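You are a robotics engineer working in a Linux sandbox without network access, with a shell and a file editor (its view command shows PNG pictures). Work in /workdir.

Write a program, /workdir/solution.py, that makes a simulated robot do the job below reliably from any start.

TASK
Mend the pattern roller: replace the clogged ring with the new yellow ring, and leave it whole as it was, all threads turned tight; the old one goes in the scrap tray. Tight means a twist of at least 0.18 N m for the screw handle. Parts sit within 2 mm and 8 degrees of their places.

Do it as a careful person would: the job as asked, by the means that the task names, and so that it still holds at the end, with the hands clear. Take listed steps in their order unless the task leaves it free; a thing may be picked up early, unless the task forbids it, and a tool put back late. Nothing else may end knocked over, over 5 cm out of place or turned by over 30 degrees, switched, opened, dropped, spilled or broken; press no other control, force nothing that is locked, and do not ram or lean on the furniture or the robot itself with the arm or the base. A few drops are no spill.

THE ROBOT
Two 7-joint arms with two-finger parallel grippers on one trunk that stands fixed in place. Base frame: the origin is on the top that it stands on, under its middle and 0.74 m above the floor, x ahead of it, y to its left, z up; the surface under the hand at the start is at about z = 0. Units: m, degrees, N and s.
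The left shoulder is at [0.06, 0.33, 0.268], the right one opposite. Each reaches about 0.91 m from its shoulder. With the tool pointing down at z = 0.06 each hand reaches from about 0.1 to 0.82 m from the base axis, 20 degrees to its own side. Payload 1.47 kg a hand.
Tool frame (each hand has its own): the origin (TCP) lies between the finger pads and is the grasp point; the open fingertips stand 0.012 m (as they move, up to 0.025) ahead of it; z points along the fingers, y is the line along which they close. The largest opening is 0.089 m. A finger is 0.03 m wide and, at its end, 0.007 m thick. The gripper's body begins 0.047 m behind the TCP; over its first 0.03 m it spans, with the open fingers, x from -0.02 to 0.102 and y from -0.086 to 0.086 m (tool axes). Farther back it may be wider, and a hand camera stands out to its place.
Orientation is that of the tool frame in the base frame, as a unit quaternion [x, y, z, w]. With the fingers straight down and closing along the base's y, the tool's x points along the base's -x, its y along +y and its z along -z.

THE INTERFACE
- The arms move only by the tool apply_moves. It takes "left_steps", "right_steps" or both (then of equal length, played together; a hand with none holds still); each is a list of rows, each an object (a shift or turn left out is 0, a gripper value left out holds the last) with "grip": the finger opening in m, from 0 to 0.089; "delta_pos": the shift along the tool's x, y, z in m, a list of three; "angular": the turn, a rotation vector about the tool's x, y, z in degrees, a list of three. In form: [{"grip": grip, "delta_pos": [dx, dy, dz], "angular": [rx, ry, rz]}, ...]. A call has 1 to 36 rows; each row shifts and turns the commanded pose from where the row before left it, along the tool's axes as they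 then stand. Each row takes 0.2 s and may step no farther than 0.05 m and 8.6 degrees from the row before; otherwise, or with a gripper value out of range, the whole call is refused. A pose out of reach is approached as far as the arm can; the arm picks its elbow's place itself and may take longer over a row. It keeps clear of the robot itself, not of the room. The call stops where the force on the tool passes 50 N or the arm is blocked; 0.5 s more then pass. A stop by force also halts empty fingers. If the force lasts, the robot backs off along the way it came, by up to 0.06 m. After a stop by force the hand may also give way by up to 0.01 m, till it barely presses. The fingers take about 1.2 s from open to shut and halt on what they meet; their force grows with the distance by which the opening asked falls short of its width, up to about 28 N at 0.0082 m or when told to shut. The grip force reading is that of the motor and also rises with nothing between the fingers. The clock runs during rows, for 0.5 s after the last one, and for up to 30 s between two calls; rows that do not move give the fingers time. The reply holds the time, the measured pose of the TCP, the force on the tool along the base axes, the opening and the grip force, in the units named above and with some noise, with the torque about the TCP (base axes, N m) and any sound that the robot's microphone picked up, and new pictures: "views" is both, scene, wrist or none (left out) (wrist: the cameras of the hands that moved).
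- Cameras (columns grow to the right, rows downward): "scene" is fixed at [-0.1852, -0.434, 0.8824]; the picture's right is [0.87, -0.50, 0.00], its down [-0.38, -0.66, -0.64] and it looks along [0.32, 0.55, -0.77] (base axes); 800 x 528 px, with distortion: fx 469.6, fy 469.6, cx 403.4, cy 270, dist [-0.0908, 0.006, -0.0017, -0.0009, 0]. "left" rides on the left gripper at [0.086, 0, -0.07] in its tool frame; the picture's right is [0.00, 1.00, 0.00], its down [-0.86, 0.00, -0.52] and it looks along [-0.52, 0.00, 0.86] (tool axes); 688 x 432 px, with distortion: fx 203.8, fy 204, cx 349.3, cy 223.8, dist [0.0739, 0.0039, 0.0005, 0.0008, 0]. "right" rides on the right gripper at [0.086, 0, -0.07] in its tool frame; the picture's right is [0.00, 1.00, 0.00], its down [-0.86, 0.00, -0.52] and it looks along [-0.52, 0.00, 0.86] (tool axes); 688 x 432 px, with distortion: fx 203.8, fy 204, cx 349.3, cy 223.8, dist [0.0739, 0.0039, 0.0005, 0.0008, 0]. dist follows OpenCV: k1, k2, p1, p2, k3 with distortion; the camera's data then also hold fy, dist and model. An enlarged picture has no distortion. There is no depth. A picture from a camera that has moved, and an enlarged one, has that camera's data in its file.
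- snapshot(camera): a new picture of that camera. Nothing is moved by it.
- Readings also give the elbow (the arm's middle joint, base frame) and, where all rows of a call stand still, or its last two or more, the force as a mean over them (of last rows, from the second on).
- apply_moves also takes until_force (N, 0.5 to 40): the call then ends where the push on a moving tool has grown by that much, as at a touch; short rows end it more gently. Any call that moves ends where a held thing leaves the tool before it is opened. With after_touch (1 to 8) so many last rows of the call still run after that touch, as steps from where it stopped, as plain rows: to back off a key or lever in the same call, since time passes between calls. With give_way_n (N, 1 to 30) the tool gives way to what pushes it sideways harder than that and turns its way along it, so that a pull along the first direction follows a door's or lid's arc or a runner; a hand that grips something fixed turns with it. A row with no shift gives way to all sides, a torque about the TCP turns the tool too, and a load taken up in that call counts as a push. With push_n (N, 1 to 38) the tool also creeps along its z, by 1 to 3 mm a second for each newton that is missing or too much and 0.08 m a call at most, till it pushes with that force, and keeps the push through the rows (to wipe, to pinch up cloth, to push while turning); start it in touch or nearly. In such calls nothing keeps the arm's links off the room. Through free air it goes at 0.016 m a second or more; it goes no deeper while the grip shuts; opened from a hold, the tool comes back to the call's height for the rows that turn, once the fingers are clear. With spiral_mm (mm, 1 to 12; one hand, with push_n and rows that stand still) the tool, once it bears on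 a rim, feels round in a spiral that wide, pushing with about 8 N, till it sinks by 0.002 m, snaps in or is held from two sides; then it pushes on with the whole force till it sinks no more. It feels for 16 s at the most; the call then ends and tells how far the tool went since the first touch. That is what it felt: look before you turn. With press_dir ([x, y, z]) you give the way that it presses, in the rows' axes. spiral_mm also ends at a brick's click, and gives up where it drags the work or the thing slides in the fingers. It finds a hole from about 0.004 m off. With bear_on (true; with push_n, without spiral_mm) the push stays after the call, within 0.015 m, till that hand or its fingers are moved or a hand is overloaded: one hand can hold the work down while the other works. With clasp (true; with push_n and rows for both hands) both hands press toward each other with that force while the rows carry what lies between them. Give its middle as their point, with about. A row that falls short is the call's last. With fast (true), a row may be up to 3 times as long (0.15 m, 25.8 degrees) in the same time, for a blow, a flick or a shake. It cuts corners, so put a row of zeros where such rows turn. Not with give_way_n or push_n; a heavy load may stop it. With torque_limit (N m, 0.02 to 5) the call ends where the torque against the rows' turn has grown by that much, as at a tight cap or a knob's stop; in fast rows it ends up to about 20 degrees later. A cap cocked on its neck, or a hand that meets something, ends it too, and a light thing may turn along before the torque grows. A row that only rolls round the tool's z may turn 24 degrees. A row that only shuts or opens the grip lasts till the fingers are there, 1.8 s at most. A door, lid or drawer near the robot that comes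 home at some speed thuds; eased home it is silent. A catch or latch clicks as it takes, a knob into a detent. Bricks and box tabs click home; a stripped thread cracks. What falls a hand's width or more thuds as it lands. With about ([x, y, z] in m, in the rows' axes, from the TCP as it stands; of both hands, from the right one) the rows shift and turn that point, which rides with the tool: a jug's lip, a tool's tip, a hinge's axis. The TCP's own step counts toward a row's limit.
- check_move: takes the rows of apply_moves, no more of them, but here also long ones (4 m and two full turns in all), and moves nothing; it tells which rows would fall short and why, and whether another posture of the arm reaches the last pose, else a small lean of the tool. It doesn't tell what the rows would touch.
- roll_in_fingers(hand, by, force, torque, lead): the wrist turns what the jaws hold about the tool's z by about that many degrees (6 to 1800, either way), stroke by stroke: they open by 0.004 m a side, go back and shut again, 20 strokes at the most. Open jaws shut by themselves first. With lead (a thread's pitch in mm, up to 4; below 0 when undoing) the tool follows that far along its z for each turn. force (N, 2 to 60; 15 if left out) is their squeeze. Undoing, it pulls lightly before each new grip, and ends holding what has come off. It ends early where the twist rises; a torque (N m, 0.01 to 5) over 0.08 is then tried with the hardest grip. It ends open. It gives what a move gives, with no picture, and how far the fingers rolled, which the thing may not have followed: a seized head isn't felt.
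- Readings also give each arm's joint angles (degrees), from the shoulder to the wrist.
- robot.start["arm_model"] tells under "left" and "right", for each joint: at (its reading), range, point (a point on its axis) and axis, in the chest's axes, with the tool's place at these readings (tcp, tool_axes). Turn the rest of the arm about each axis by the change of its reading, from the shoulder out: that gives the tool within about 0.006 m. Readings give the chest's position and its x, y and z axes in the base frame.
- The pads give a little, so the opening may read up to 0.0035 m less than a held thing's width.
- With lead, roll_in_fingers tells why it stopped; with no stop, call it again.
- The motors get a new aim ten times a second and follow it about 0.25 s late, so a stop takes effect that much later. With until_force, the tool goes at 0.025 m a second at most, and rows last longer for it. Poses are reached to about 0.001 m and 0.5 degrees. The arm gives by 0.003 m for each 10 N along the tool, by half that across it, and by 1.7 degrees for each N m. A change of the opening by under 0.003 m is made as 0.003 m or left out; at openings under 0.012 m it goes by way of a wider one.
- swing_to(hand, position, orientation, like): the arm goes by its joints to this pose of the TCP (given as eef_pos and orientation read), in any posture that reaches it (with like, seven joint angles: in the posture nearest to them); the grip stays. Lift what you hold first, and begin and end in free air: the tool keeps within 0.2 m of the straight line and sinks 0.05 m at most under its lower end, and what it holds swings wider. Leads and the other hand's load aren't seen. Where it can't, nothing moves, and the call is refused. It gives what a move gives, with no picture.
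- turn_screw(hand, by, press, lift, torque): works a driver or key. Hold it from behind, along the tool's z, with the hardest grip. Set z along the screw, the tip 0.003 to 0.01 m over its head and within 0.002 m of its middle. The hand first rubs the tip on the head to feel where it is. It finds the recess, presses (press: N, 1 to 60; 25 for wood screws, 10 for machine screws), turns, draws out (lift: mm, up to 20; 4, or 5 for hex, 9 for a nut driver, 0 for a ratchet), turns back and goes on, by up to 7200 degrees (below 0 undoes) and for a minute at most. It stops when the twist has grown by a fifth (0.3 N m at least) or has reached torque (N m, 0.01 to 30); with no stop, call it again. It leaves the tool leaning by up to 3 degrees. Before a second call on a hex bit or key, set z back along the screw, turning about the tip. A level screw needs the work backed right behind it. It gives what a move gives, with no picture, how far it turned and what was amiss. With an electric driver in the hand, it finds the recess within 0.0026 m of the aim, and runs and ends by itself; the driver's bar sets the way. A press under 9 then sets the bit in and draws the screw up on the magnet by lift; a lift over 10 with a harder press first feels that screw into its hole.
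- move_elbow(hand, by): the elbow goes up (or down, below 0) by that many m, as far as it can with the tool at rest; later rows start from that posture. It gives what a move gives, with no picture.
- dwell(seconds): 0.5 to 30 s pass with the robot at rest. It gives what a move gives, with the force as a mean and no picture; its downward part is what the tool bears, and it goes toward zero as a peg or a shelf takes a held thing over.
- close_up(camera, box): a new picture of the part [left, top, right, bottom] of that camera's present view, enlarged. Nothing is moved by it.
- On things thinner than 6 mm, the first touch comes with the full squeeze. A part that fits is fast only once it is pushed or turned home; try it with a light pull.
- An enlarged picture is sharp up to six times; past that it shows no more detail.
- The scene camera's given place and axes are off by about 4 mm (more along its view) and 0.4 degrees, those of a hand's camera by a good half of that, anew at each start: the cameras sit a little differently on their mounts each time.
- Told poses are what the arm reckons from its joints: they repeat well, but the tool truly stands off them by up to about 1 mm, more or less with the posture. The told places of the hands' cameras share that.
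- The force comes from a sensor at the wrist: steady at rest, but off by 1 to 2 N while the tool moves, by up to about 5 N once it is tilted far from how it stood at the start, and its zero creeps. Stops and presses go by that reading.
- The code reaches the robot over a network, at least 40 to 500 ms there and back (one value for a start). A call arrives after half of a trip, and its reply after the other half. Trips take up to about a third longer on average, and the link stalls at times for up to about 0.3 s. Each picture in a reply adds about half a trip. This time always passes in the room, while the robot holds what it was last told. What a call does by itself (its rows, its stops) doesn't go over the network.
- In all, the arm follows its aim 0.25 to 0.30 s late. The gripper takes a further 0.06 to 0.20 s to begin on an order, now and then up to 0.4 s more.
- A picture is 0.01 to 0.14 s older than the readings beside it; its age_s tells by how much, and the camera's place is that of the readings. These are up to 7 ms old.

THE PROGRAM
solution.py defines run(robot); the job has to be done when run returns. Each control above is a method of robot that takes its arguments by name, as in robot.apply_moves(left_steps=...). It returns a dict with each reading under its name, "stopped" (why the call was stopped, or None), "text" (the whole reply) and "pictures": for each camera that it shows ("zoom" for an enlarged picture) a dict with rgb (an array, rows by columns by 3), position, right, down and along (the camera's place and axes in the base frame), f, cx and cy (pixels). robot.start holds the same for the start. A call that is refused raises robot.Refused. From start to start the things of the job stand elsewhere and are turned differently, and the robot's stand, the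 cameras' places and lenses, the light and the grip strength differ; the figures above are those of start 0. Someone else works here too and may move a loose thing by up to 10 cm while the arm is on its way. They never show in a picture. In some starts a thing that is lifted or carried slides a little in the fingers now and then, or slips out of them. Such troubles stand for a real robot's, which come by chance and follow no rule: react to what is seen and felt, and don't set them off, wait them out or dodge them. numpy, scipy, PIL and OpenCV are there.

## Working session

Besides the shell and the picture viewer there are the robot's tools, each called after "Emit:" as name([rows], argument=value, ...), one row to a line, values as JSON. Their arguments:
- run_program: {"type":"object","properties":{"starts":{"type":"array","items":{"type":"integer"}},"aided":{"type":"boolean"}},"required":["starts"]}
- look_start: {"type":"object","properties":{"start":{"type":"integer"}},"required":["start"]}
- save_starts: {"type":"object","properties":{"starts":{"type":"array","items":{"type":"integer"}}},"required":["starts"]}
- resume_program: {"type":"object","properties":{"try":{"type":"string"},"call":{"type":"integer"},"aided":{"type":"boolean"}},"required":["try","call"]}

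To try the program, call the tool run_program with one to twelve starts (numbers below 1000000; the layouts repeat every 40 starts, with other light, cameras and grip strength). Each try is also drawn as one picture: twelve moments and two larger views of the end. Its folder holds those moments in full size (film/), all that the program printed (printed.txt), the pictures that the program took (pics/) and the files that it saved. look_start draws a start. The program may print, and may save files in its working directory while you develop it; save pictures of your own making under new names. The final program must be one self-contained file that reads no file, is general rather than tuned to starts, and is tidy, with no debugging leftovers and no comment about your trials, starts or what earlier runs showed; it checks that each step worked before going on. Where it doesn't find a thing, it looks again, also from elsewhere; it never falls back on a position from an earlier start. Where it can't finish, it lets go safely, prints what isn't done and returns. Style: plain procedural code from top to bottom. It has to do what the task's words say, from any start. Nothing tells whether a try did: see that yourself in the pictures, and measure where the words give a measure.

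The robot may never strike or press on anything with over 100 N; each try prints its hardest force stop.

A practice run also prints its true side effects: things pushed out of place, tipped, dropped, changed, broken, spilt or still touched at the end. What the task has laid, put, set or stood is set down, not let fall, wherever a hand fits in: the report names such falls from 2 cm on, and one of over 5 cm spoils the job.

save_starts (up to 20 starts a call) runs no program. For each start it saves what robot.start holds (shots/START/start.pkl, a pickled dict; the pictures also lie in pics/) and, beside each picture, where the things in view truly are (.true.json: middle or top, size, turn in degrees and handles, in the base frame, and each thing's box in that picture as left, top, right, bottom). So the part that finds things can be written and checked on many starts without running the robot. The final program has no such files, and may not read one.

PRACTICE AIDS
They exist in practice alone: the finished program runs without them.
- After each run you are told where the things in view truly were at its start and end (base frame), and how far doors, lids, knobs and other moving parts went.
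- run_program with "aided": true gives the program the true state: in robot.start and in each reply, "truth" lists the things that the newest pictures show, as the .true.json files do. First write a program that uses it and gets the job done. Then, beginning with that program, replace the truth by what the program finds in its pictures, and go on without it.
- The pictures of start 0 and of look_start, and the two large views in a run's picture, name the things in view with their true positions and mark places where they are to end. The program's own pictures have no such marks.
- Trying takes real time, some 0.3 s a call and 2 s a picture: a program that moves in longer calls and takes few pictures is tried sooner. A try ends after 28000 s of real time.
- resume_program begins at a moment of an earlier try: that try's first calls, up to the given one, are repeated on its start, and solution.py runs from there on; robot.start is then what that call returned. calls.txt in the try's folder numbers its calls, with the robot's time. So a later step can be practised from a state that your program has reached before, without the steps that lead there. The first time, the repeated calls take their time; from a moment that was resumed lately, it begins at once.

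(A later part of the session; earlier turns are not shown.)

```bash
cd /workdir && cat src/c_find.py src/d_motion.py
```

```text
# ---------------------------------------------------------------- finding things from above

def tints(view):
    """Each pixel's red and blue against its green, and its brightness, all as logs."""
    if 'tints' not in view:
        r, g, b = np.moveaxis(np.log(cv2.GaussianBlur(view['rgb'].astype(np.float32), (0, 0), 0.7) + 8), -1, 0)
        view['tints'] = np.dstack([r - g, b - g, (r + g + b) / 3])
    return view['tints']


def table_tint(views):
    """The tint of the table, which fills most of the space between the arms."""
    middle = GRID[(abs(GRID[..., 0] - 0.14) < 0.08) & (abs(GRID[..., 1]) < 0.25)]
    return np.median(np.vstack([sample(tints(view), project(view, middle)) for view in views]), axis=0)


def paint(view, colour):
    """How much each pixel shows this colour, from 0 to 1."""
    a, b, light = np.moveaxis(tints(view) - view['table'], -1, 0)
    margins = {'red': [a - 0.45, b + 0.45], 'blue': [-a - 0.25, b - 0.2], 'green': [-a - 0.17, -b - 0.22],
               'yellow': [-b - 0.5, 0.4 - a, a + 0.12], 'wood': [a - 0.11, 0.5 - a, -b - 0.04, b + 0.55, light + 1.5],
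               'black': [(-light - 0.9) / 3, 0.3 - abs(a), 0.4 - abs(b)], 'white': [2 * (b - 0.05), 0.15 - abs(a), light + 0.5],
               'table': [0.12 - abs(a), 0.16 - abs(b), light + 1.0]}
    return np.clip(0.5 + np.min(margins[colour], axis=0) / 0.1, 0, 1).astype(np.float32)


def plan(view, image, z):
    """An image of the view laid out on the grid, at this height."""
    return sample(image, project(view, GRID + z * UP))


def patch_mean(image, patch):
    return cv2.filter2D(image, -1, (patch / patch.sum()).astype(np.float32), borderType=cv2.BORDER_CONSTANT)


def offsets(reach):
    """The x and y of the grid's cells round a middle one."""
    steps = np.arange(-round(reach / CELL), round(reach / CELL) + 1) * CELL
    return np.meshgrid(steps, steps, indexing='ij')


def band_mean(image, inner, outer):
    radius = np.hypot(*offsets(outer))
    return patch_mean(image, (radius >= inner) & (radius <= outer))


def agreed(scores):
    """What the best two of the views give."""
    return np.sort(scores, axis=0)[-2:].mean(0)


def peak(score):
    cell = np.unravel_index(np.argmax(score), score.shape)
    return float(score[cell]), GRID[cell].copy()


def facing_side(view, colour, z, radius):
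    """For each cell, how much an upright round thing there shows this colour on its near side."""
    toward = (view['position'] - GRID) * [1, 1, 0]
    toward *= radius / np.maximum(np.linalg.norm(toward, axis=-1, keepdims=True), 1e-6)
    image = paint(view, colour)
    return np.mean([sample(image, project(view, GRID + toward @ turned(UP, angle) + z * UP)) for angle in (-65, -30, 0, 30, 65)], axis=0)


def find_roller(views):
    """The axis of the stack of green, blue and red rings under a wooden handle, or None."""
    levels = (('green', 0.069, 0.023), ('blue', 0.123, 0.023), ('red', 0.152, 0.023), ('wood', 0.178, 0.011), ('wood', 0.207, 0.011))
    shown = np.mean([[facing_side(view, *level) for level in levels] for view in views], axis=0)
    score, axis = peak(band_mean(np.prod(shown + 0.05, axis=0) ** 0.2, 0, 0.005))
    return axis if score > 0.35 else None


def find_tray(views):
    """The x, y and yaw of the red scrap tray, or None."""
    red = np.median([plan(view, paint(view, 'red'), 0.021) for view in views], axis=0).astype(np.float32)
    x, y = offsets(0.09)
    trials = []
    for yaw in range(0, 180, 4):
        c, s, _ = bearing(yaw)
        beyond = np.maximum(abs(c * x + s * y) - 0.06, abs(c * y - s * x) - 0.05)
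        score, middle = peak(patch_mean(red, beyond < 0) - patch_mean(red, (beyond > 0) & (beyond < 0.012)))
        trials.append((score, *middle[:2], yaw))
    return max(trials)[1:] if max(trials)[0] > 0.6 else None


def likeness(view, name):
    """For each cell of the grid, how much it looks as if the part stood there."""
    part = PARTS[name]
    image = paint(view, part['colour'])
    if part['form'] == 'handle':
        levels = [plan(view, image, z) for z in (0.012, 0.032, 0.052)]
        return np.mean([band_mean(level, 0, 0.01) - band_mean(level, 0.02, 0.03) for level in levels], axis=0)
    top = plan(view, image, part['height'])
    face = band_mean(top, 0.008, part['radius'] - 0.003)
    return face - band_mean(top, part['radius'] + 0.004, part['radius'] + 0.014)


def rays(view, pixels):
    lens = np.array([[view['f'], 0, view['cx']], [0, view['fy'], view['cy']], [0, 0, 1]])
    x, y = cv2.undistortPoints(np.array(pixels, float)[:, None], lens, np.array(view['dist'], float))[:, 0].T
    out = np.outer(x, view['right']) + np.outer(y, view['down']) + view['along']
    return out / np.linalg.norm(out, axis=1, keepdims=True)


def point_cloud(views):
    """The places of marks that two neighbouring views both show."""
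    sift = cv2.SIFT_create(contrastThreshold=0.015)
    marks = [sift.detectAndCompute(cv2.cvtColor(view['rgb'], cv2.COLOR_RGB2GRAY), None) for view in views]
    cloud = []
    for one, other, (keys, codes), (other_keys, other_codes) in zip(views, views[1:], marks, marks[1:]):
        pairs = [best for best, second in cv2.BFMatcher().knnMatch(codes, other_codes, k=2) if best.distance < 0.8 * second.distance]
        a = rays(one, [keys[pair.queryIdx].pt for pair in pairs])
        b = rays(other, [other_keys[pair.trainIdx].pt for pair in pairs])
        baseline, normal = other['position'] - one['position'], np.cross(a, b)
        size = np.maximum(np.linalg.norm(normal, axis=1), 1e-6)
        distance = (np.cross(baseline, b) * normal).sum(1) / size ** 2
        good = (abs(normal @ baseline) / size < 0.003) & (distance > 0.1) & (distance < 0.9)
        cloud.append(one['position'] + (a * distance[:, None])[good])
    return np.vstack(cloud)


def find_leaflets(views):
    """The leaning leaflets, each as the x, y and yaw of its foot's middle and half of its width."""
    points = point_cloud(views)
    points = points[(points[:, 2] > 0.025) & (points[:, 2] < 0.28)]
    leaflets = []
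    while len(points):
        trials = []
        for yaw in range(-45, 46):
            depth, side = points @ bearing(yaw) - points[:, 2] * np.tan(LEAFLET_LEAN), points @ bearing(yaw + 90)
            together = (abs(depth - depth[:, None]) < 0.007) & (abs(side - side[:, None]) < 0.23)
            on = together[together.sum(1).argmax()]
            trials.append((on.sum() - depth[on].std(), yaw, depth, side, on))
        _, yaw, depth, side, on = max(trials, key=lambda trial: trial[0])
        if on.sum() < 15:
            break
        low, high = np.percentile(side[on], [1, 99])
        foot = np.median(depth[on]) * bearing(yaw) + (low + high) / 2 * bearing(yaw + 90)
        if np.ptp(points[on, 2]) > 0.07 and high - low > 0.08:
            leaflets.append((*foot[:2], yaw, (high - low) / 2 + np.clip(0.41 - (high - low), 0.02, 0.06)))
        points = points[~on & ((abs(depth - np.median(depth[on])) > 0.03) | (abs(side - (low + high) / 2) > 0.24))]
    return leaflets

# ---------------------------------------------------------------- moving a hand

def call(job, control, **arguments):
    """Uses one of the robot's controls and keeps its readings."""
    reply = getattr(job['robot'], control)(**arguments)
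    job['read'].update(reply)
    return reply


def reading(job, name):
    return np.array(job['read'][job['hand'] + '_' + name])


def tool(job):
    """The measured TCP and the tool's axes."""
    return reading(job, 'eef_pos'), Rotation.from_quat(reading(job, 'orientation')).as_matrix()


def here(job):
    return job['pose'][job['hand']].copy()


def raised(pose, by):
    return pose + [0, 0, by, 0, 0]


def resync(job):
    """Takes the measured pose as the one that the next rows start from."""
    position, axes = job['aim'][job['hand']] = tool(job)
    yaw = here(job)[3]
    yaw += (np.degrees(np.arctan2(axes[1, 1], axes[0, 1])) + 90 - yaw + 180) % 360 - 180
    job['pose'][job['hand']] = np.array([*position, yaw, np.degrees(np.arctan2(axes[2, 0], -axes[2, 2]))])


def between(start, way, step, turn):
    """The way's poses, filled in so that none is over step or turn from the last."""
    poses = []
    for goal in way:
        change = goal - start
        count = int(max(1, np.ceil(np.linalg.norm(change[:3]) / step), np.ceil(np.linalg.norm(change[3:]) / turn)))
        poses += [start + change * (i + 1) / count for i in range(count)]
        start = goal
    return poses


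def rows_through(job, poses):
    position, axes = job['aim'][job['hand']]
    rows = []
    for pose in poses:
        new = attitude(*pose[3:])
        rows.append({'delta_pos': (axes.T @ (pose[:3] - position)).tolist(),
                     'angular': Rotation.from_matrix(axes.T @ new).as_rotvec(degrees=True).tolist()})
        position, axes = pose[:3], new
    return rows


def move(job, way, step=0.035, turn=7.5, rest=0, **options):
    """Goes through the way's poses, then rests so many rows. Gives why it stopped early, or None."""
    poses = between(here(job), way, step, turn) + [way[-1]] * rest
    for first in range(0, len(poses), 36):
        batch = poses[first:first + 36]
        reply = call(job, 'apply_moves', **{job['hand'] + '_steps': rows_through(job, batch)}, **options)
        if reply['stopped'] or 'push_n' in options:
            resync(job)
            return reply['stopped']
        job['pose'][job['hand']] = np.array(batch[-1], float)
        job['aim'][job['hand']] = batch[-1][:3].copy(), attitude(*batch[-1][3:])
    return None


def miss(job, pose):
    """How far the tool stands from a pose: metres and degrees."""
    position, axes = tool(job)
    return np.linalg.norm(position - pose[:3]), np.degrees(Rotation.from_matrix(axes.T @ attitude(*pose[3:])).magnitude())


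def settle(job, pose):
    """Brings the tool, in free air and already near, exactly to a pose."""
    move(job, [pose], step=0.015, rest=2)
    for _ in range(3):
        distance, angle = miss(job, pose)
        if distance < 0.0004 and angle < 0.35:
            return
        resync(job)
        move(job, [pose], step=0.015, turn=4, rest=2)


def set_jaws(job, opening):
    """Gives the width at which the fingers come to rest."""
    call(job, 'apply_moves', **{job['hand'] + '_steps': [{'grip': opening}, {}, {}]})
    return float(reading(job, 'width'))


def rest_load(job):
    """The force and torque on the tool at rest."""
    move(job, [here(job)], rest=2)
    return reading(job, 'mean force'), reading(job, 'ft_torque')


def fingertip(opening):
    """How far the fingertips stand ahead of the TCP: they swing on 55 mm links."""
    return np.sqrt(0.055 ** 2 - (opening / 2 - 0.0089) ** 2) - 0.0299


def grasp_pose(name, foot, yaw, tilt):
    """The pose at which the fingers hold an upright part."""
    part = PARTS[name]
    above_foot = {'handle': 0.017, 'ring': 0.003, 'spacer': 0.0018}[part['form']]
    c, s = np.cos(np.radians(tilt)), np.sin(np.radians(tilt))
    ahead = fingertip(part['width'])
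    back = ahead * s - 0.015 * c + 0.003 if tilt else 0.0
    return np.array([*(foot - back * bearing(yaw) + (above_foot + ahead * c + 0.015 * s) * UP), yaw, tilt])


# ---------------------------------------------------------------- keeping clear of the room

def hand_balls(opening):
    """The hand and wrist as balls (x, y, z, radius) in the tool frame."""
    half, ahead = opening / 2, fingertip(opening)
    balls = [(0.086, 0, -0.074, 0.026), (0.06, 0, -0.115, 0.018), (0, 0, -0.12, 0.048), (0, 0, -0.17, 0.048),
             (0, 0, -0.25, 0.115)]
    for side in (-1, 1):
        balls += [(x, side * (half + 0.004), ahead - z, 0.004) for x in (-0.011, 0, 0.011) for z in (0.004, 0.012, 0.02)]
        balls += [(x, side * (half + 0.007), ahead - z, 0.008) for x in (-0.008, 0.008) for z in (0.028, 0.04)]
        balls += [(0, side * (half + 0.022), ahead - 0.06, 0.02), (0, side * (half / 2 + 0.032), -0.068, 0.024),
                  (0.008, side * 0.02, -0.08, 0.035)]
    return np.array(balls)


def box_gap(points, box):
    """Distance from a block (x, y, yaw, half length, half width, height) that stands on the table."""
    x, y, yaw, half_length, half_width, height = box
    local = (points - [x, y, 0]) @ turned(UP, yaw)
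    out = np.stack([abs(local[..., 0]) - half_length, abs(local[..., 1]) - half_width, local[..., 2] - height], -1)
    return np.linalg.norm(np.maximum(out, 0), axis=-1) + np.minimum(out.max(-1), 0)


def post_gap(points, foot, radius, height):
    """Distance from an upright cylinder."""
    out = np.stack([np.linalg.norm(points[..., :2] - foot[:2], axis=-1) - radius, points[..., 2] - height], -1)
    return np.linalg.norm(np.maximum(out, 0), axis=-1) + np.minimum(out.max(-1), 0)


def room_gap(job, points, ignore=()):
    """Each point's distance from the nearest thing that stands on the table."""
    gaps = [0.48 - points[..., 0], box_gap(points, (-0.02, 0, 0, 0.08, 0.035, 0.125)),
            post_gap(points, np.zeros(3), 0.048, 0.06)]
    gaps += [post_gap(points, np.array([0.06, y]), 0.065, 0.16) for y in (-0.33, 0.33)]
    for x, y, yaw, half_width in job['leaflets']:
        slope = (points - [x, y, 0]) @ (np.sin(LEAFLET_LEAN) * UP - np.cos(LEAFLET_LEAN) * bearing(yaw))
        middle = np.array([x, y, 0]) + 0.1 * bearing(yaw)
        gaps.append(np.maximum(slope, box_gap(points, (*middle[:2], yaw, 0.1, half_width, 0.267))) - 0.006)
    if job['tray'] is not None and 'tray' not in ignore:
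        gaps.append(box_gap(points, (*job['tray'], 0.062, 0.052, 0.023)))
    if job['axis'] is not None and 'roller' not in ignore:
        top = max([SPINDLE_TOP] + [PARTS[name]['seat'] + PARTS[name]['height'] + 0.007 for name in job['stack']])
        gaps += [post_gap(points, job['axis'], 0.025, top), box_gap(points, (*job['axis'][:2], 0, 0.041, 0.056, 0.009)),
                 box_gap(points, (*job['axis'][:2], 0, 0.034, 0.034, 0.045))]
    for name, foot in job['loose'].items():
        if name not in ignore:
            gaps.append(post_gap(points, foot, PARTS[name]['radius'] + 0.001, PARTS[name]['height']))
    return np.min(gaps, axis=0)


def clearance(job, poses, opening, ignore=(), load=None):
    """The least gap between the room and the hand, with its load (name, foot in the tool frame)."""
    balls = hand_balls(opening)
    if load is not None:
        part = PARTS[load[0]]
        upward = attitude(*poses[-1][3:])[2]
        forward = np.cross([0, 1, 0], upward)
        rim = circle(part['radius'] - 0.003, 0.003, 10)[:, :3] @ np.array([forward, [0, 1, 0], upward]) + load[1]
        balls = np.vstack([balls, np.column_stack([rim, np.full(len(rim), 0.003)])])
    points = np.array([pose[:3] + balls[:, :3] @ attitude(*pose[3:]).T for pose in poses])
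    return (room_gap(job, points, ignore) - balls[:, 3]).min()


def in_reach(job, way):
    rows = rows_through(job, between(here(job), way, 0.12, 30))
    return 'every row is in reach' in job['robot'].check_move(**{job['hand'] + '_steps': rows})['text']


def route(job, goal, then=(), ignore=()):
    """A low and clear way to a pose, from which the arm can go on through then; None if there is none."""
    start, opening = here(job), float(reading(job, 'width'))
    tries = 0
    for height in sorted({max(start[2], goal[2], z) for z in (0.11, 0.17, 0.23, 0.28, 0.33)}):
        leave, arrive = raised(start, height - start[2]), raised(goal, height - goal[2])
        hub = np.array([0.21, -0.03 * job['side'], *(leave[2:] + arrive[2:]) / 2])
        for across in ([arrive], [hub, arrive]):
            if clearance(job, between(leave, [leave] + across, 0.012, 6), opening, ignore, job['held']) < 0.008:
                continue
            if in_reach(job, [leave, *across, goal, *then]):
                return [leave, *across, goal]
            tries += 1
            if tries == 3:
                return None
    return None


def check_hold(job):
    """Raises Trouble if the part that should be in the fingers is gone."""
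    if job['held'] is None:
        return
    name = job['held'][0]
    if float(reading(job, 'width')) < 0.6 * min(PARTS[name]['width'], PARTS[name]['height']):
        job['held'] = None
        raise Trouble('the ' + name + ' slipped out of the fingers')


def follow(job, way):
    """Takes a planned way, and checks that the hand got to its end."""
    stopped = move(job, way)
    check_hold(job)
    distance, angle = miss(job, way[-1])
    if stopped or distance > 0.004 or angle > 2.5:
        resync(job)
        raise Trouble('the arm did not get through (' + str(stopped) + ')')


def joint_pose(job, angles):
    """The TCP and the tool's axes at these joint angles."""
    arm = job['robot'].start['arm_model'][job['hand']]
    position, axes = np.array(arm['tcp']), np.array(arm['tool_axes']).T
    for axis, point, change in reversed(list(zip(arm['axis'], arm['point'], np.subtract(angles, arm['at'])))):
        position, axes = point + turned(axis, change) @ (position - point), turned(axis, change) @ axes
    return position + job['read']['chest position'], axes


def swing(job, angles):
    position, axes = joint_pose(job, angles)
    call(job, 'swing_to', hand=job['hand'], position=position.tolist(),
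         orientation=Rotation.from_matrix(axes).as_quat().tolist(), like=angles)
    resync(job)


def park(job):
    """Takes the arm out to its own side, with its shoulder's bulge turned away from the work."""
    start, side = here(job), job['side']
    way = [np.array([*xy, 0.42, yaw * side, 0]) for xy, yaw in (
        (start[:2], start[3] * side), ((0.36, min(start[1] * side, -0.25) * side), 150), ((0.2, -0.66 * side), 100))]
    move(job, way)
    swing(job, [-160, 0, 80, 90, 0, 90, -100])
    job['parked'].add(job['hand'])


def use_hand(job, hand):
    """Parks both arms, then brings this one over the table, always in the same posture."""
    for job['hand'], job['side'] in sorted(SIDES.items(), key=lambda arm: arm[0] == hand):
        if job['hand'] not in job['parked']:
            park(job)
    swing(job, [-60, -20, -10, 105, 0, 95, -150])
    job['parked'].remove(hand)
    side = job['side']
    follow(job, [np.array([0.36, -0.33 * side, 0.42, 150 * side, 0]), np.array([0.3, -0.1 * side, 0.38, 180 * side, 0])])
```

```bash
cd /workdir && cat src/e_job.py src/z_dbg.py
```

```text
# ---------------------------------------------------------------- looking

def corrected(job, picture):
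    """A hand camera's picture, with the camera at its measured place."""
    view = dict(picture, table=job['tint'].get(job['hand']))
    view['position'] = picture['position'] + tool(job)[1] @ job['mount'][job['hand']]
    return view


def glance(job):
    move(job, [here(job)], rest=1)
    return corrected(job, job['robot'].snapshot(camera=job['hand'])['pictures'][job['hand']])


def close_look(job, point, half):
    """An enlarged picture of what lies within half of a point."""
    move(job, [here(job)], rest=1)
    position, axes = tool(job)
    lens, (start_position, start_axes) = job['robot'].start['pictures'][job['hand']], job['first'][job['hand']]
    then = start_position + start_axes @ axes.T @ (point - position)
    (u, v), (rows, columns) = project(lens, then), lens['rgb'].shape[:2]
    high = np.clip(half * lens['f'] / ((then - lens['position']) @ lens['along']), rows / 12, rows / 2)
    wide = high * columns / rows
    u, v = np.clip(u, wide, columns - wide), np.clip(v, high, rows - high)
    box = [int(round(edge)) for edge in (u - wide, v - high, u + wide, v + high)]
    return corrected(job, job['robot'].close_up(camera=job['hand'], box=box)['pictures']['zoom'])


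def overviews(job):
    """Pictures of the table from above: first from a row of places, then also from a second row."""
    views = []
    for x, tilt, sides in ((0.165, 0, (-0.12, -0.04, 0.04, 0.12)), (0.235, 20, (0.21, 0.08, -0.05, -0.18))):
        for y in sides:
            way = route(job, np.array([x, y * job['side'], 0.33, 180 * job['side'], tilt]))
            if way is not None:
                follow(job, way)
                views.append(glance(job))
        if len(views) > 1:
            job['tint'][job['hand']] = table_tint(views)
            for view in views:
                view['table'] = job['tint'][job['hand']]
            yield views


def find_parts(job, views, names):
    """Enters where these parts stand; one that is not seen is left out."""
    before = {name: job['loose'].pop(name, None) for name in names}
    allowed = (room_gap(job, GRID + 0.012 * UP, ['tray']) > 0) & (abs(GRID[..., 1]) < 0.4)
    in_tray = box_gap(GRID, (*job['tray'], 0.06, 0.05, 0.02))
    scores = {name: agreed([likeness(view, name) for view in views]) * allowed for name in names}
    if 'red ring' in names:
        scores['red ring'] *= in_tray > 0.012
    for stayed in (True, False):
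        for name in names:
            if name in job['loose'] or (stayed and before[name] is None):
                continue
            near = np.linalg.norm((GRID - before[name])[..., :2], axis=-1) < 0.015 if stayed else True
            score, foot = peak(scores[name] * near)
            if score > 0.5:
                job['loose'][name] = foot + 0.004 * UP * (box_gap(foot, (*job['tray'], 0.06, 0.05, 0.02)) < 0)
                for other in scores.values():
                    other *= np.linalg.norm(GRID - foot, axis=-1) > 0.028
            if not stayed or score > 0.5: dbg(job, 'find', name, round(score, 2), foot[:2], name=name)  #DBG


def survey(job):
    """Finds the roller, the tray, the yellow ring, the leaflets and the bare table."""
    for views in overviews(job):
        job['leaflets'], job['axis'], job['tray'] = find_leaflets(views), find_roller(views), find_tray(views)
        bare = agreed([plan(view, paint(view, 'table'), 0.0) for view in views]) > 0.6
        job['bare'] = ndimage.distance_transform_edt(~ndimage.binary_opening(~bare, iterations=2)) * CELL
        if job['axis'] is not None and job['tray'] is not None:
            find_parts(job, views, ['yellow ring'])
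            if job['loose']:
                return
    raise Trouble('the roller, the yellow ring and the tray were not all found')


def off_spindle(job):
    """The parts that should lie about."""
    return [name for name in PARTS if name not in job['stack'] and (job['held'] is None or name != job['held'][0])]


def look_over(job):
    """Finds the tray and the loose parts anew. Gives the pictures."""
    views = []
    for views in overviews(job):
        tray = find_tray(views)
        job['tray'] = tray or job['tray']
        find_parts(job, views, off_spindle(job))
        if tray and len(job['loose']) == len(off_spindle(job)):
            break
    return views


def calibrate(job):
    """Looks at the handle from several sides, which gives its axis and yaw and the camera's true place."""
    foot, yaw, reach, swing_by = job['axis'] + PARTS['handle']['seat'] * UP, 0.0, 0.016, 45
    equations, values, yaws = [], [], []
    for view_yaw, ahead, aside in ((165, 0, 0), (130, -0.07, 0.045), (85, 0.025, 0), (40, -0.07, -0.045), (-10, 0, 0)):
        view_yaw *= job['side']
        place = foot + ahead * bearing(view_yaw) + aside * bearing(view_yaw + 90 * job['side'])
        way = route(job, np.array([*place[:2], 0.255, view_yaw, 0]))
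        if way is None:
            dbg(job, 'cal unreachable', view_yaw)  #DBG
            continue
        follow(job, way)
        view = close_look(job, foot + 0.025 * UP, 0.05)
        _, seen, axes = fit(view, 'roller', foot, turned(UP, yaw), np.eye(3)[:2] * reach, UP, swing_by)
        score, seen, axes = fit(view, 'roller', seen, axes, np.eye(3) * [0.006, 0.006, 0.009], UP, 6)
        log(job, 'cal', round(score, 2), seen * 1000)  #DBG
        if score < CLEAR:
            continue
        foot, yaw = np.array([*seen[:2], foot[2]]), np.degrees(np.arctan2(axes[1, 0], axes[0, 0]))
        reach, swing_by = 0.012, 6
        ray = seen + 0.02 * UP - view['position']
        across = np.eye(3) - 0.85 * np.outer(ray, ray) / (ray @ ray)
        equations.append(across @ np.column_stack([np.eye(3)[:, :2], -tool(job)[1]]))
        values.append(across @ (seen - foot[2] * UP))
        yaws.append(yaw)
    if len(yaws) < 3:
        raise Trouble('the handle could not be made out')
    solution = np.linalg.lstsq(np.vstack(equations), np.hstack(values), rcond=None)[0]
    dbg(job, 'calibrated', solution * 1000, 'res', abs(np.vstack(equations) @ solution - np.hstack(values)).max() * 1000, np.ptp(yaws))  #DBG
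    job['axis'] = np.array([*solution[:2], 0])
    job['mount'][job['hand']] = job['mount'][job['hand']] + solution[2:]
    job['yaw']['handle'] = float(np.median(yaws))


def measure(job, name, foot, reach):
    """The foot and yaw of an upright part that should stand within reach of foot, or None."""
    part = PARTS[name]
    view = close_look(job, foot + part['height'] * 0.6 * UP, part['height'] / 2 + 0.022 + reach)
    score, foot, axes = fit(view, part['form'], foot, np.eye(3), np.eye(3)[:2] * reach, UP, 45 * (name == 'handle'))
    log(job, 'measure', name, round(score, 2), foot * 1000, name=name)  #DBG
    if score < CLEAR:
        return None
    return foot, np.degrees(np.arctan2(axes[1, 0], axes[0, 0]))


def on_spindle(job, name):
    """Whether the part is seen at its place on the spindle, from just above it."""
    found = measure(job, name, seat_of(job, name), 0.003)
    if found is not None and name != 'handle':
        job['axis'][:2] += (found[0] - job['axis'])[:2] / 3
    return found is not None


def measure_load(job):
    """Enters where the held part now sits in the fingers; gives how far it leans, in degrees."""
    name, offset = job['held']
    part, (position, axes) = PARTS[name], tool(job)
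    foot, upright = position + axes @ offset, turned(UP, here(job)[3])
    squeezed = upright * [1, min(1, float(reading(job, 'width')) / part['width']), 1]
    view = close_look(job, foot + part['height'] * 0.7 * UP, 0.042)
    shifts = [0.012 * upright[:, 0], 0.0015 * upright[:, 1], 0.012 * UP]
    score, seen, part_axes = fit(view, part['form'], foot, squeezed, shifts, upright[:, 1], 18)
    lean = np.degrees(np.arcsin(part_axes[:, 2] @ upright[:, 0]))
    slide = (seen - foot) @ upright * [1, 0, 1]
    log(job, 'load', name, round(score, 2), slide * 1000, round(lean, 1), 'nominal', foot * 1000, name=name)  #DBG
    if score < CLEAR:
        return 90.0
    if np.linalg.norm(slide) > 0.002:
        dbg(job, 'SLID', name, round(score, 2), slide * 1000, round(lean, 1), 'nominal', foot * 1000, name=name)  #DBG
        job['held'] = name, offset + axes.T @ upright @ slide
    return abs(lean)


# ---------------------------------------------------------------- handling the parts

def seat_of(job, name):
    """Where a part's foot comes to rest on the spindle; the handle's before it is screwed down."""
    return job['axis'] + (PARTS[name]['seat'] + THREAD_LENGTH * (name == 'handle')) * UP


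def opening_for(name):
    return PARTS[name]['width'] + 0.016


def close_on(job, name, foot):
    """Shuts the fingers on the part at foot."""
    width = set_jaws(job, 0.0)
    if not -0.0065 < width - PARTS[name]['width'] < 0.0025:
        set_jaws(job, max(opening_for(name), min(width + 0.008, 0.088)))
        raise Trouble('the fingers did not close on the ' + name)
    position, axes = tool(job)
    job['held'], job['tilt'] = (name, axes.T @ (foot - position)), here(job)[4]


def let_go(job, rise):
    """Opens the fingers and lifts them off the part."""
    name, job['held'] = job['held'][0], None
    set_jaws(job, opening_for(name))
    move(job, [raised(here(job), rise)], step=0.02)


def touch_down(job, low, force):
    """Goes down to this pose or to a touch; gives how far above the pose the hand then is."""
    if move(job, [low], step=0.005, rest=1, until_force=force):
        check_hold(job)
    return here(job)[2] - low[2]


def load_pose(job, foot, yaw):
    """The pose that brings the held part's foot to this place."""
    tilt = job['tilt']
    return np.array([*(foot - attitude(yaw, tilt) @ job['held'][1]), yaw, tilt])


def yaws_near(job, yaw, every=15):
    """The yaws within the wrist's range, nearest first."""
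    yaws = [y for y in yaw + np.arange(-360, 361, every) if -60 <= y * job['side'] <= 225]
    return sorted(yaws, key=lambda y: abs(y - yaw))


def go_to_spindle(job, pose_at, yaws, hover):
    """Goes to hover over the spindle, at the first yaw at which the hand can go down to pose_at(yaw)."""
    for yaw in yaws:
        low = pose_at(yaw)
        top = raised(low, hover - low[2])
        if clearance(job, between(top, [low], 0.02, 1), 0.064, ['roller']) > 0.008:
            way = route(job, top, [low])
            if way is not None:
                follow(job, way)
                return
    raise Trouble('the hand cannot get to the spindle')


def pull_off(job, name):
    """Draws the top ring or spacer off the spindle."""
    tilt = DEEP_TILT if PARTS[name]['seat'] < 0.1 else 0.0
    set_jaws(job, opening_for(name))
    yaws = yaws_near(job, (110 if tilt else 150) * job['side'])
    go_to_spindle(job, lambda yaw: grasp_pose(name, seat_of(job, name), yaw, tilt), yaws, HOVER)
    if not on_spindle(job, name):
        raise Trouble('the ' + name + ' is not seen on the spindle')
    low = grasp_pose(name, seat_of(job, name), here(job)[3], tilt)
    settle(job, raised(low, HOVER - low[2]))
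    if touch_down(job, low, 8) > 0.002:
        raise Trouble('the fingers did not get round the ' + name)
    close_on(job, name, seat_of(job, name))
    job['stack'].remove(name)
    move(job, [raised(low, SPINDLE_TOP + 0.02 - PARTS[name]['seat'])], step=0.008, until_force=12)
    check_hold(job)


def free_spots(job):
    """Places of bare table within the working arm's reach, the roomy and near ones first."""
    spots, bare = GRID[::6, ::6].reshape(-1, 3), job['bare'][::6, ::6].ravel()
    reach = np.linalg.norm(spots[:, :2] - [0.06, -0.33 * SIDES[job['worker']]], axis=1)
    room = np.minimum(room_gap(job, spots + 0.005 * UP), bare)
    if 'yellow ring' in job['loose']:
        room = np.minimum(room, np.linalg.norm(spots - job['loose']['yellow ring'], axis=1) - 0.045)
    cost = np.linalg.norm(spots - job['axis'], axis=1) - 12 * np.minimum(room, 0.06)
    good = (room > 0.036) & (reach > 0.235) & (reach < 0.56) & (spots[:, 0] > 0.12) & (abs(spots[:, 1]) < 0.38)
    return [spots[i] for i in np.argsort(cost) if good[i]]


def set_down(job, foot):
    """Lowers the held part onto what lies at the height of foot, and lets go."""
    name = job['held'][0]
    measure_load(job)
    low = load_pose(job, foot, here(job)[3])
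    move(job, [raised(low, 0.03)], step=0.02)
    check_hold(job)
    above = touch_down(job, raised(low, -0.012), 3) - 0.012
    log(job, 'set down', name, round(above * 1000, 1), name=name)  #DBG
    if above > 0.008:
        raise Trouble('something is in the way of the ' + name)
    job['loose'][name], job['yaw'][name] = foot, here(job)[3]
    let_go(job, 0.06)


def set_aside(job):
    """Stands the held part on a free spot of the table."""
    name, tried = job['held'][0], []
    for spot in free_spots(job):
        if any(np.linalg.norm(spot - other) < 0.04 for other in tried):
            continue
        for yaw in yaws_near(job, 150 * job['side'], 30):
            low = load_pose(job, spot, yaw)
            if clearance(job, [low, raised(low, 0.06)], opening_for(name)) < 0.012:
                continue
            way = route(job, raised(low, 0.07), [low])
            if way is None:
                tried.append(spot)
                break
            follow(job, way)
            set_down(job, spot)
            return
    raise Trouble('there is no free spot for the ' + name)


def scrap(job):
    """Sets the held ring down in the tray."""
    x, y, tray_yaw = job['tray']
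    for shift in (0, 0.012, 0.02):
        spot = np.array([x, y, 0.004]) + shift * bearing(45 * job['side'])
        for yaw in yaws_near(job, 165 * job['side']):
            low = load_pose(job, spot, yaw)
            if clearance(job, [low, raised(low, 0.06)], 0.064, ['tray']) < 0.008:
                continue
            way = route(job, raised(low, 0.07), [low])
            if way is None:
                continue
            follow(job, way)
            view = glance(job)
            floor = GRID[box_gap(GRID, (*job['tray'], 0.052, 0.042, 1)) < 0]
            log(job, 'tray shows table', sample(paint(view, 'table'), project(view, floor + 0.012 * UP)).mean())  #DBG
            if sample(paint(view, 'table'), project(view, floor + 0.012 * UP)).mean() > 0.04:
                raise Trouble('the tray is no longer where it was')
            set_down(job, spot)
            return
    raise Trouble('the tray is out of reach')


def table_grasps(job, name, tilt):
    """The grasps of a loose part that keep clear of the room, the roomy ones first."""
    grasps, foot = [], job['loose'][name]
    ignore = [name] + ['tray'] * bool(foot[2])
    for yaw in yaws_near(job, job['yaw'].get(name, 135 * job['side']), 90 if name == 'handle' else 15):
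        low = grasp_pose(name, foot, yaw, tilt)
        gap = clearance(job, [raised(low, z) for z in (0, 0.025, 0.05, 0.1)], opening_for(name), ignore)
        if gap > 0.002:
            grasps.append((-min(gap, 0.012), len(grasps), low))
    return [low for _, _, low in sorted(grasps)]


def pick_up(job, name):
    """Takes a loose part from the table; gives False if this hand cannot get at it."""
    set_jaws(job, opening_for(name))
    for tilt in (DEEP_TILT, 0.0) if name == 'clogged ring' else (0.0,):
        for low in table_grasps(job, name, tilt):
            way = route(job, raised(low, 0.06), [low])
            if way is None:
                continue
            follow(job, way)
            found = measure(job, name, job['loose'][name], 0.012)
            if found is None:
                raise Trouble('the ' + name + ' is no longer where it was')
            foot, yaw = found
            yaw = low[3] + (yaw - low[3] + 45) % 90 - 45 if name == 'handle' else low[3]
            low = grasp_pose(name, foot, yaw, tilt)
            settle(job, raised(low, 0.045))
            if touch_down(job, low, 5) > 0.002:
                raise Trouble('the fingers did not get round the ' + name)
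            close_on(job, name, foot)
            del job['loose'][name]
            move(job, [raised(low, 0.04)], step=0.015)
            check_hold(job)
            return True
    return False


def hand_over(job, name):
    """The other hand moves a part that the working hand cannot get at to a free spot."""
    use_hand(job, 'left' if job['worker'] == 'right' else 'right')
    if not pick_up(job, name):
        raise Trouble('neither hand can get at the ' + name)
    set_aside(job)
    use_hand(job, job['worker'])


def thread_on(job):
    """Lowers the held part onto the spindle and lets go of it there."""
    name = job['held'][0]
    yaws = [job['sweep'][1]] if name == 'handle' else yaws_near(job, 150 * job['side'])
    above_tip = job['axis'] + (SPINDLE_TOP + 0.016) * UP
    lowest = SPINDLE_TOP - PALM + 0.004
    go_to_spindle(job, lambda yaw: load_pose(job, above_tip - 0.05 * UP * (name != 'handle'), yaw), yaws,
                  load_pose(job, above_tip, 0)[2])
    if measure_load(job) > 7:
        set_aside(job)
        raise Trouble('the ' + name + ' sat askew in the fingers')
    yaw = here(job)[3]
    for ahead, aside in ((0, 0), (0.0025, 0), (-0.0025, 0), (0, 0.0025), (0, -0.0025), (0.005, 0), (-0.005, 0)):
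        shift = ahead * bearing(yaw) + aside * bearing(yaw + 90)
        settle(job, load_pose(job, above_tip - 0.01 * UP + shift, yaw))
        seated = load_pose(job, seat_of(job, name) + shift, yaw)
        low = raised(seated, max(-0.004, lowest - seated[2]))
        touch_down(job, low, 4)
        log(job, 'threaded', name, round((here(job)[2] - seated[2]) * 1000, 1), rest_load(job)[0], name=name)  #DBG
        if here(job)[2] < max(seated[2], low[2]) + 0.003:
            job['stack'].append(name)
            if name != 'handle':
                let_go(job, HOVER - here(job)[2])
                if not on_spindle(job, name):
                    job['stack'].remove(name)
                    raise Trouble('the ' + name + ' is not seen on the spindle')
            return
        dbg(job, 'MISSED', name, round((here(job)[2] - seated[2]) * 1000, 1), name=name)  #DBG
        move(job, [load_pose(job, above_tip - 0.01 * UP + shift, yaw)], step=0.008)
        check_hold(job)
    set_aside(job)
    raise Trouble('the ' + name + ' did not go onto the spindle')


# ---------------------------------------------------------------- the screw handle

def roll(job, by, turn=22.0, **options):
    """Turns the hand about the spindle, counter-clockwise from above, following the thread."""
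    return move(job, [here(job) + [0, 0, PITCH * by / 360, by, 0]], turn=turn, **options)


def new_grip(job, by):
    """Lets go of the handle, turns the hand by a multiple of a quarter turn, and grips again."""
    set_jaws(job, opening_for('handle'))
    move(job, [here(job) + [0, 0, 0, by, 0]], turn=22, rest=1)
    if abs(set_jaws(job, 0.0) - PARTS['handle']['width']) > 0.003:
        raise Trouble('the fingers did not close on the flats of the handle')


def go_to_handle(job, foot):
    """Grips the handle on the spindle, at the start of the widest sweep that the wrist can make there."""
    set_jaws(job, opening_for('handle'))
    for span in (180, 90):
        middle = job['yaw']['handle'] + span / 2
        for yaw in yaws_near(job, middle + 90 * round((90 * job['side'] - middle) / 90), 90):
            low, end = (grasp_pose('handle', foot, yaw + sign * span / 2, 0) for sign in (-1, 1))
            if clearance(job, between(low, [end], 1, 10), 0.04, ['roller']) < 0.008:
                continue
            way = route(job, raised(low, 0.05), [low, end, raised(end, 0.04)])
            if way is None:
                continue
            follow(job, way)
            settle(job, raised(low, 0.045))
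            if touch_down(job, low, 6) > 0.002:
                raise Trouble('the fingers did not get round the handle')
            job['sweep'] = low[3], end[3]
            close_on(job, 'handle', foot)
            return
    raise Trouble('the hand cannot turn the handle')


def unscrew(job):
    """Turns the handle till it is free, and lifts it off."""
    go_to_handle(job, job['axis'] + PARTS['handle']['seat'] * UP)
    span, bottom = job['sweep'][1] - job['sweep'][0], here(job)[2]
    roll(job, 10, turn=2)
    roll(job, span - 10)
    for _ in range(round(7 * 360 / span)):
        new_grip(job, -span)
        rise = min(PITCH * span / 360, bottom + THREAD_LENGTH - here(job)[2])
        move(job, [here(job) + [0, 0, rise, span, 0]], turn=22)
    set_jaws(job, opening_for('handle'))
    empty = rest_load(job)[0][2]
    close_on(job, 'handle', seat_of(job, 'handle'))
    job['stack'].remove('handle')
    move(job, [raised(here(job), 0.022)], step=0.004, until_force=8)
    check_hold(job)
    dbg(job, 'handle weighs', empty - rest_load(job)[0][2], job['sweep'], name='handle')  #DBG


def screw_tight(job):
    low_end, high_end = job['sweep']
    span = high_end - low_end
    for stroke in range(round(9 * 360 / span)):
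        if stroke:
            new_grip(job, span)
        stopped = roll(job, -span, turn=22 if (stroke + 1) * span < 4.6 * 360 else 3.0, torque_limit=0.1)
        dbg(job, 'in', stroke, bool(stopped), here(job)[2:4], *rest_load(job), reading(job, 'width'), name='handle')  #DBG
        if stopped:
            break
    if here(job)[3] < low_end + 45:
        new_grip(job, 90)
    for _ in range(40):
        roll(job, -2.0)
        force, torque = rest_load(job)
        dbg(job, '  tighten', here(job)[3], force, torque, reading(job, 'width'), name='handle')  #DBG
        if abs(torque[2]) > 0.3:
            break
    let_go(job, 0.07)


# ---------------------------------------------------------------- the job

def place_of(job, name):
    if job['held'] is not None and job['held'][0] == name:
        return 'hand'
    if name in job['stack']:
        return 'spindle'
    if name not in job['loose']:
        return None
    return 'tray' if job['loose'][name][2] else 'table'


def recover(job, name):
    """After a step went wrong: gets the hand clear and finds out where everything is."""
    if job['held'] is None and float(reading(job, 'width')) < 0.01:
        call(job, 'dwell', seconds=1.5)
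    move(job, [raised(here(job), 0.05)], step=0.01, until_force=12)
    if job['hand'] != job['worker'] and job['held'] is None:
        use_hand(job, job['worker'])
    look_over(job)
    if place_of(job, name) is None:
        set_jaws(job, opening_for(name))
        hover = np.array([*job['axis'][:2], HOVER + 0.04 * (name == 'handle'), 0, 0])
        go_to_spindle(job, lambda yaw: hover + [0, 0, 0, yaw, 0], yaws_near(job, 150 * job['side']), hover[2])
        if not on_spindle(job, name):
            raise Trouble('the ' + name + ' is not to be seen')
        job['stack'].append(name)


def bring(job, name, goal):
    """Takes a part from wherever it is to the table, the tray or the spindle, looking again after each mishap."""
    mishaps, settled = 0, True
    while place_of(job, name) != goal or not settled:
        try:
            place = place_of(job, name)
            if not settled:
                recover(job, name)
                settled = True
            elif place == 'hand':
                {'table': set_aside, 'tray': scrap, 'spindle': thread_on}[goal](job)
            elif place == 'spindle':
                unscrew(job) if name == 'handle' else pull_off(job, name)
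            elif place is None:
                raise Trouble('the ' + name + ' has to be looked for')
            elif not pick_up(job, name):
                hand_over(job, name)
        except Trouble as trouble:
            print('Looking again:', trouble)
            dbg(job, '   at', job['read']['clock'], here(job), job['read']['stopped'], name=name)  #DBG
            mishaps, settled = mishaps + 1, False
            if mishaps > 3:
                raise


def run(robot):
    job = dict(robot=robot, read=dict(robot.start), aim={}, pose={}, first={}, mount={}, tint={}, parked=set(),
               held=None, axis=None, tray=None, leaflets=[], loose={}, yaw={},
               stack=[name for name in PARTS if name != 'yellow ring'])
    for job['hand'], job['side'] in SIDES.items():
        job['pose'][job['hand']] = np.array([0, 0, 0, 180.0 * job['side'], 0])
        job['mount'][job['hand']] = np.zeros(3)
        job['first'][job['hand']] = tool(job)
        resync(job)
    use_hand(job, 'right')
    survey(job)
    job['worker'] = 'right' if job['axis'][1] > 0 else 'left'
    if job['worker'] != job['hand']:
        use_hand(job, job['worker'])
        look_over(job)
    calibrate(job)
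    stack = ['handle', 'red ring', 'upper spacer', 'blue ring', 'lower spacer']
    for name in stack:
        bring(job, name, 'table')
    bring(job, 'clogged ring', 'tray')
    for name in ['yellow ring'] + stack[::-1]:
        bring(job, name, 'spindle')
    screw_tight(job)
    look_over(job)

np.set_printoptions(precision=3, suppress=True, linewidth=200)
TRUTH = {}
def note(reply):
    for t in reply.get('truth') or []:
        if 'centre' in t:
            key = t['name']
            if key == 'spacer':
                TRUTH.setdefault('spacers', {})[round(reply.get('clock', 0) or 0, 3), tuple(t['centre'])] = t
            TRUTH[key] = t
    if reply.get('truth'):
        TRUTH['now'] = reply['truth']
def text_of(job, args, name):
    out = ' '.join(str(round(a, 3)) if isinstance(a, (float, np.floating)) else str(a) for a in args)
    if name and 'now' in TRUTH:
        key = 'spacer' if 'spacer' in name else 'screw handle' if name == 'handle' else name
        out += ' | ' + ' '.join(f"{t['centre']} y{t['yaw']} t{t['tilt']}" for t in TRUTH['now'] if t['name'] == key and not (key == 'spacer' and abs(t['centre'][2] - 0.084) < 0.002))
    return out
def log(job, *args, name=None):
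    with open('log.txt', 'a') as f:
        f.write(f"{job['read']['clock']:.0f}s #{job['robot'].count} " + text_of(job, args, name) + '\n')
def dbg(job, *args, name=None):
    log(job, *args, name=name)
    if args[0] not in QUIET:
        print(text_of(job, args, name))
QUIET = ('in', '  tighten', 'find', 'calibrated', 'handle weighs')
class Spy:
    def __init__(self, robot):
        self.robot, self.start, self.Refused, self.count = robot, robot.start, robot.Refused, 0
    def __getattr__(self, control):
        def go(**kw):
            reply = getattr(self.robot, control)(**kw)
            self.count += 1
            note(reply)
            return reply
        return go
real_run = run
def run(robot):
    real_run(Spy(robot))
```

```bash
cd /workdir && ls runs | tail -30 && cat runs/013_start39/log.txt | cut -c1-220 | tail -40 && ls runs/013_start39/pics | head -80 && cat dev.py t_fit.py
```

```text
002_start1
004_start12
004_start18
005_start1
006_start1
007_start1
008_start1
009_start1
010_start1
011_start1
011_start2
012_start10
012_start11
012_start14
012_start18
012_start21
012_start23
012_start3
012_start31
012_start33
012_start38
012_start5
012_start6
013_start1
013_start39
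013_start5
219s #127 measure red ring 0.59 [127.714  91.033 143.   ] | [0.13, 0.09, 0.152] y-89.0 t0
235s #141 load red ring 0.77 [-0.65   0.    -0.845] 0.0 nominal [220.776 179.607  70.399] | [0.222, 0.178, 0.079] y-89.0 t0
239s #143 set down red ring 0.2 | [0.222, 0.179, 0.009] y-89.0 t0
247s #150 measure upper spacer 0.6 [128.515  90.664 134.   ] | [0.13, 0.09, 0.138] y-89.0 t0
264s #164 load upper spacer 0.68 [-1.4   -0.    -1.235] 0.5 nominal [220.      0.27   70.802] | [0.222, 0.0, 0.076] y-60.0 t0
268s #166 set down upper spacer -0.3 | [0.221, -0.001, 0.005] y-60.0 t0
276s #173 measure blue ring 0.47 [128.32   90.534 116.   ] | [0.13, 0.09, 0.125] y-89.0 t0
293s #186 load blue ring 0.74 [-0.898 -0.    -2.079] 0.8 nominal [231.883 -84.84   69.504] | [0.233, -0.085, 0.078] y-89.0 t1
293s #186 SLID blue ring 0.74 [-0.898 -0.    -2.079] 0.8 nominal [231.883 -84.84   69.504] | [0.233, -0.085, 0.078] y-89.0 t1
297s #188 set down blue ring -2.6 | [0.232, -0.084, 0.009] y-89.0 t0
305s #195 measure lower spacer 0.55 [128.537  90.209 107.   ] | [0.13, 0.09, 0.111] y-89.0 t0 [0.222, -0.001, 0.005] y-60.0 t0
324s #209 load lower spacer 0.72 [-0.295 -0.    -0.91 ] 0.5 nominal [ 317.623 -119.926   70.8  ] | [0.318, -0.12, 0.075] y-89.0 t0
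328s #211 set down lower spacer -0.1 | [0.319, -0.121, 0.005] y-89.0 t0
337s #218 measure clogged ring 0.44 [128.862  90.621  89.   ] | [0.13, 0.09, 0.098] y-89.0 t0
358s #229 tray shows table 0.34
358s #229    at 357.6 [  0.156  -0.166   0.106 165.     40.   ] None | [0.149, -0.164, 0.084] y-34.0 t1
372s #246 find handle 0.89 [0.23  0.098] | [0.231, 0.1, 0.027] y30.0 t0
372s #246 find red ring 1.0 [0.218 0.176] | [0.222, 0.179, 0.009] y-89.0 t0
372s #246 find upper spacer 1.0 [ 0.22  -0.004] | [0.319, -0.12, 0.005] y-89.0 t0 [0.222, -0.001, 0.005] y-60.0 t0
372s #246 find blue ring 1.0 [ 0.228 -0.084] | [0.232, -0.084, 0.009] y-89.0 t0
372s #246 find lower spacer 1.0 [ 0.316 -0.124] | [0.319, -0.12, 0.005] y-89.0 t0 [0.222, -0.001, 0.005] y-60.0 t0
372s #246 find yellow ring 1.0 [ 0.092 -0.03 ] | [0.093, -0.03, 0.009] y-41.0 t0
380s #250 tray shows table 0.169
380s #250    at 379.6 [  0.158  -0.166   0.106 165.     40.   ] None | [0.151, -0.164, 0.084] y-34.0 t1
394s #267 find handle 0.89 [0.23  0.098] | [0.231, 0.1, 0.027] y30.0 t0
394s #267 find red ring 1.0 [0.216 0.172] | [0.222, 0.179, 0.009] y-89.0 t0
394s #267 find upper spacer 1.0 [ 0.22  -0.002] | [0.319, -0.12, 0.005] y-89.0 t0 [0.222, -0.001, 0.005] y-60.0 t0
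394s #267 find blue ring 1.0 [ 0.228 -0.084] | [0.232, -0.084, 0.009] y-89.0 t0
394s #267 find lower spacer 1.0 [ 0.316 -0.124] | [0.319, -0.12, 0.005] y-89.0 t0 [0.222, -0.001, 0.005] y-60.0 t0
394s #267 find yellow ring 1.0 [ 0.092 -0.03 ] | [0.093, -0.03, 0.009] y-41.0 t0
402s #271 tray shows table 0.206
402s #271    at 401.5 [  0.158  -0.168   0.106 165.     40.   ] None | [0.152, -0.166, 0.084] y-34.0 t1
416s #288 find handle 0.89 [0.23  0.098] | [0.231, 0.1, 0.027] y30.0 t0
416s #288 find red ring 1.0 [0.218 0.176] | [0.222, 0.179, 0.009] y-89.0 t0
416s #288 find upper spacer 1.0 [ 0.22  -0.004] | [0.319, -0.12, 0.005] y-89.0 t0 [0.222, -0.001, 0.005] y-60.0 t0
416s #288 find blue ring 1.0 [ 0.228 -0.084] | [0.232, -0.084, 0.009] y-89.0 t0
416s #288 find lower spacer 1.0 [ 0.316 -0.122] | [0.319, -0.12, 0.005] y-89.0 t0 [0.222, -0.001, 0.005] y-60.0 t0
416s #288 find yellow ring 1.0 [ 0.092 -0.032] | [0.093, -0.03, 0.009] y-41.0 t0
423s #292 tray shows table 0.045
423s #292    at 423.3 [  0.158  -0.166   0.106 165.     40.   ] None | [0.151, -0.163, 0.084] y-34.0 t1
000_left.json
000_left.png
000_right.json
000_right.png
000_scene.json
000_scene.png
013_right.json
013_right.png
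018_right.json
018_right.png
022_right.json
022_right.png
027_right.json
027_right.png
032_zoom.json
032_zoom.png
036_zoom.json
036_zoom.png
041_zoom.json
041_zoom.png
046_zoom.json
046_zoom.png
051_zoom.json
051_zoom.png
145_zoom.json
145_zoom.png
155_zoom.json
155_zoom.png
171_zoom.json
171_zoom.png
181_zoom.json
181_zoom.png
196_zoom.json
196_zoom.png
206_zoom.json
206_zoom.png
220_zoom.json
220_zoom.png
230_zoom.json
230_zoom.png
245_zoom.json
245_zoom.png
254_zoom.json
254_zoom.png
266_right.json
266_right.png
272_right.json
272_right.png
276_right.json
276_right.png
280_right.json
280_right.png
284_right.json
284_right.png
289_right.json
289_right.png
294_right.json
294_right.png
298_right.json
298_right.png
302_right.json
302_right.png
306_right.json
306_right.png
311_right.json
311_right.png
316_right.json
316_right.png
320_right.json
320_right.png
324_right.json
324_right.png
328_right.json
328_right.png
333_right.json
333_right.png
import json, numpy as np, cv2
from PIL import Image
def load(path):
    path = path.replace('.png', '')
    d = json.load(open(path + '.json'))
    p = {k: (np.array(v) if isinstance(v, list) else v) for k, v in d.items()}
    p['rgb'] = np.array(Image.open(path + '.png').convert('RGB'))
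    return p
def proj(p, X):
    d = np.asarray(X) - p['position']
    z = np.maximum(d @ p['along'], 1e-3)
    x, y = d @ p['right'] / z, d @ p['down'] / z
    k = p.get('dist', np.zeros(5)); r2 = x * x + y * y
    s = 1 + k[0] * r2 + k[1] * r2 * r2
    return np.stack([p['cx'] + p['f'] * (x * s + 2 * k[2] * x * y + k[3] * (r2 + 2 * x * x)), p['cy'] + p.get('fy', p['f']) * (y * s + k[2] * (r2 + 2 * y * y) + 2 * k[3] * x * y)], -1)
def rect(p, c, half, res):
    g = np.arange(-half, half, res)
    X = np.stack([c[0] - g[:, None] + 0 * g[None], c[1] - g[None] + 0 * g[:, None], np.full((len(g), len(g)), c[2])], -1)
    uv = proj(p, X).astype(np.float32)
    return cv2.remap(p['rgb'], uv[..., 0], uv[..., 1], cv2.INTER_CUBIC)
import sys,time; sys.path.insert(0,'/workdir')
from dev import *
exec(open('/workdir/src/a_head.py').read()+open('/workdir/src/b_fit.py').read()+open('/workdir/src/c_find.py').read())
np.set_printoptions(precision=2, suppress=True)
def draw(v,form,foot,axes):
    e=outline(form); e=e[in_sight(form,e[:,:3],(v['position']-foot)@axes)]
    im=v['rgb'].copy()
    for u in project(v,foot+e[:,:3]@axes.T): cv2.circle(im,(int(u[0]*16),int(u[1]*16)),16,(0,255,0),-1,cv2.LINE_AA,4)
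    return im
if __name__=='__main__':
  P='/workdir/runs/010_start1/pics/'
  items=[('254','ring',(0.22,-0.24,0)),('294','ring',(0.22,-0.15,0)),('274','spacer',(0.3,-0.2,0)),('233','handle',(0.3,-0.301,0)),('258','spacer',(0.13,0.14,0.134)),('321','ring',(0.13,0.14,0.089)),('../../005_start1/pics/006','roller',(0.13,0.14,0.161)),('../../005_start1/pics/010','roller',(0.13,0.14,0.161)),
  ('245','ring',(0.13,0.14,0.194)),('266','spacer',(0.129,0.14,0.1945)),('286','ring',(0.13,0.14,0.194)),('306','spacer',(0.13,0.14,0.1935)),('328','ring',(0.13,0.138,0.189)),('226','handle',(0.13,0.138,0.19))]
  out=[]
  for f,form,c in items:
    v=load(P+f+'_zoom'); c=np.array(c); t=time.time()
    s,foot,ax=fit(v,form,c,np.eye(3),np.eye(3)[:2]*0.012,UP,45 if form in('handle','roller') else 0)
    t=time.time()-t
    s3,foot3,ax3=fit(v,form,foot,ax,np.eye(3)*0.006,v['right'],9)
    print(f[-3:],form,round(s,2),(foot-c)*1000,np.degrees(Rotation.from_matrix(ax).as_rotvec()),round(t,2),'| free',round(s3,2),(foot3-c)*1000,np.degrees(Rotation.from_matrix(ax3).as_rotvec()))
    out.append(cv2.resize(draw(v,form,foot3,ax3),(480,302),interpolation=cv2.INTER_AREA))
  out+=[out[0]*0]*(-len(out)%4)
  Image.fromarray(np.vstack([np.hstack(out[i:i+4]) for i in range(0,len(out),4)])).save('/workdir/v/a.png')
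```

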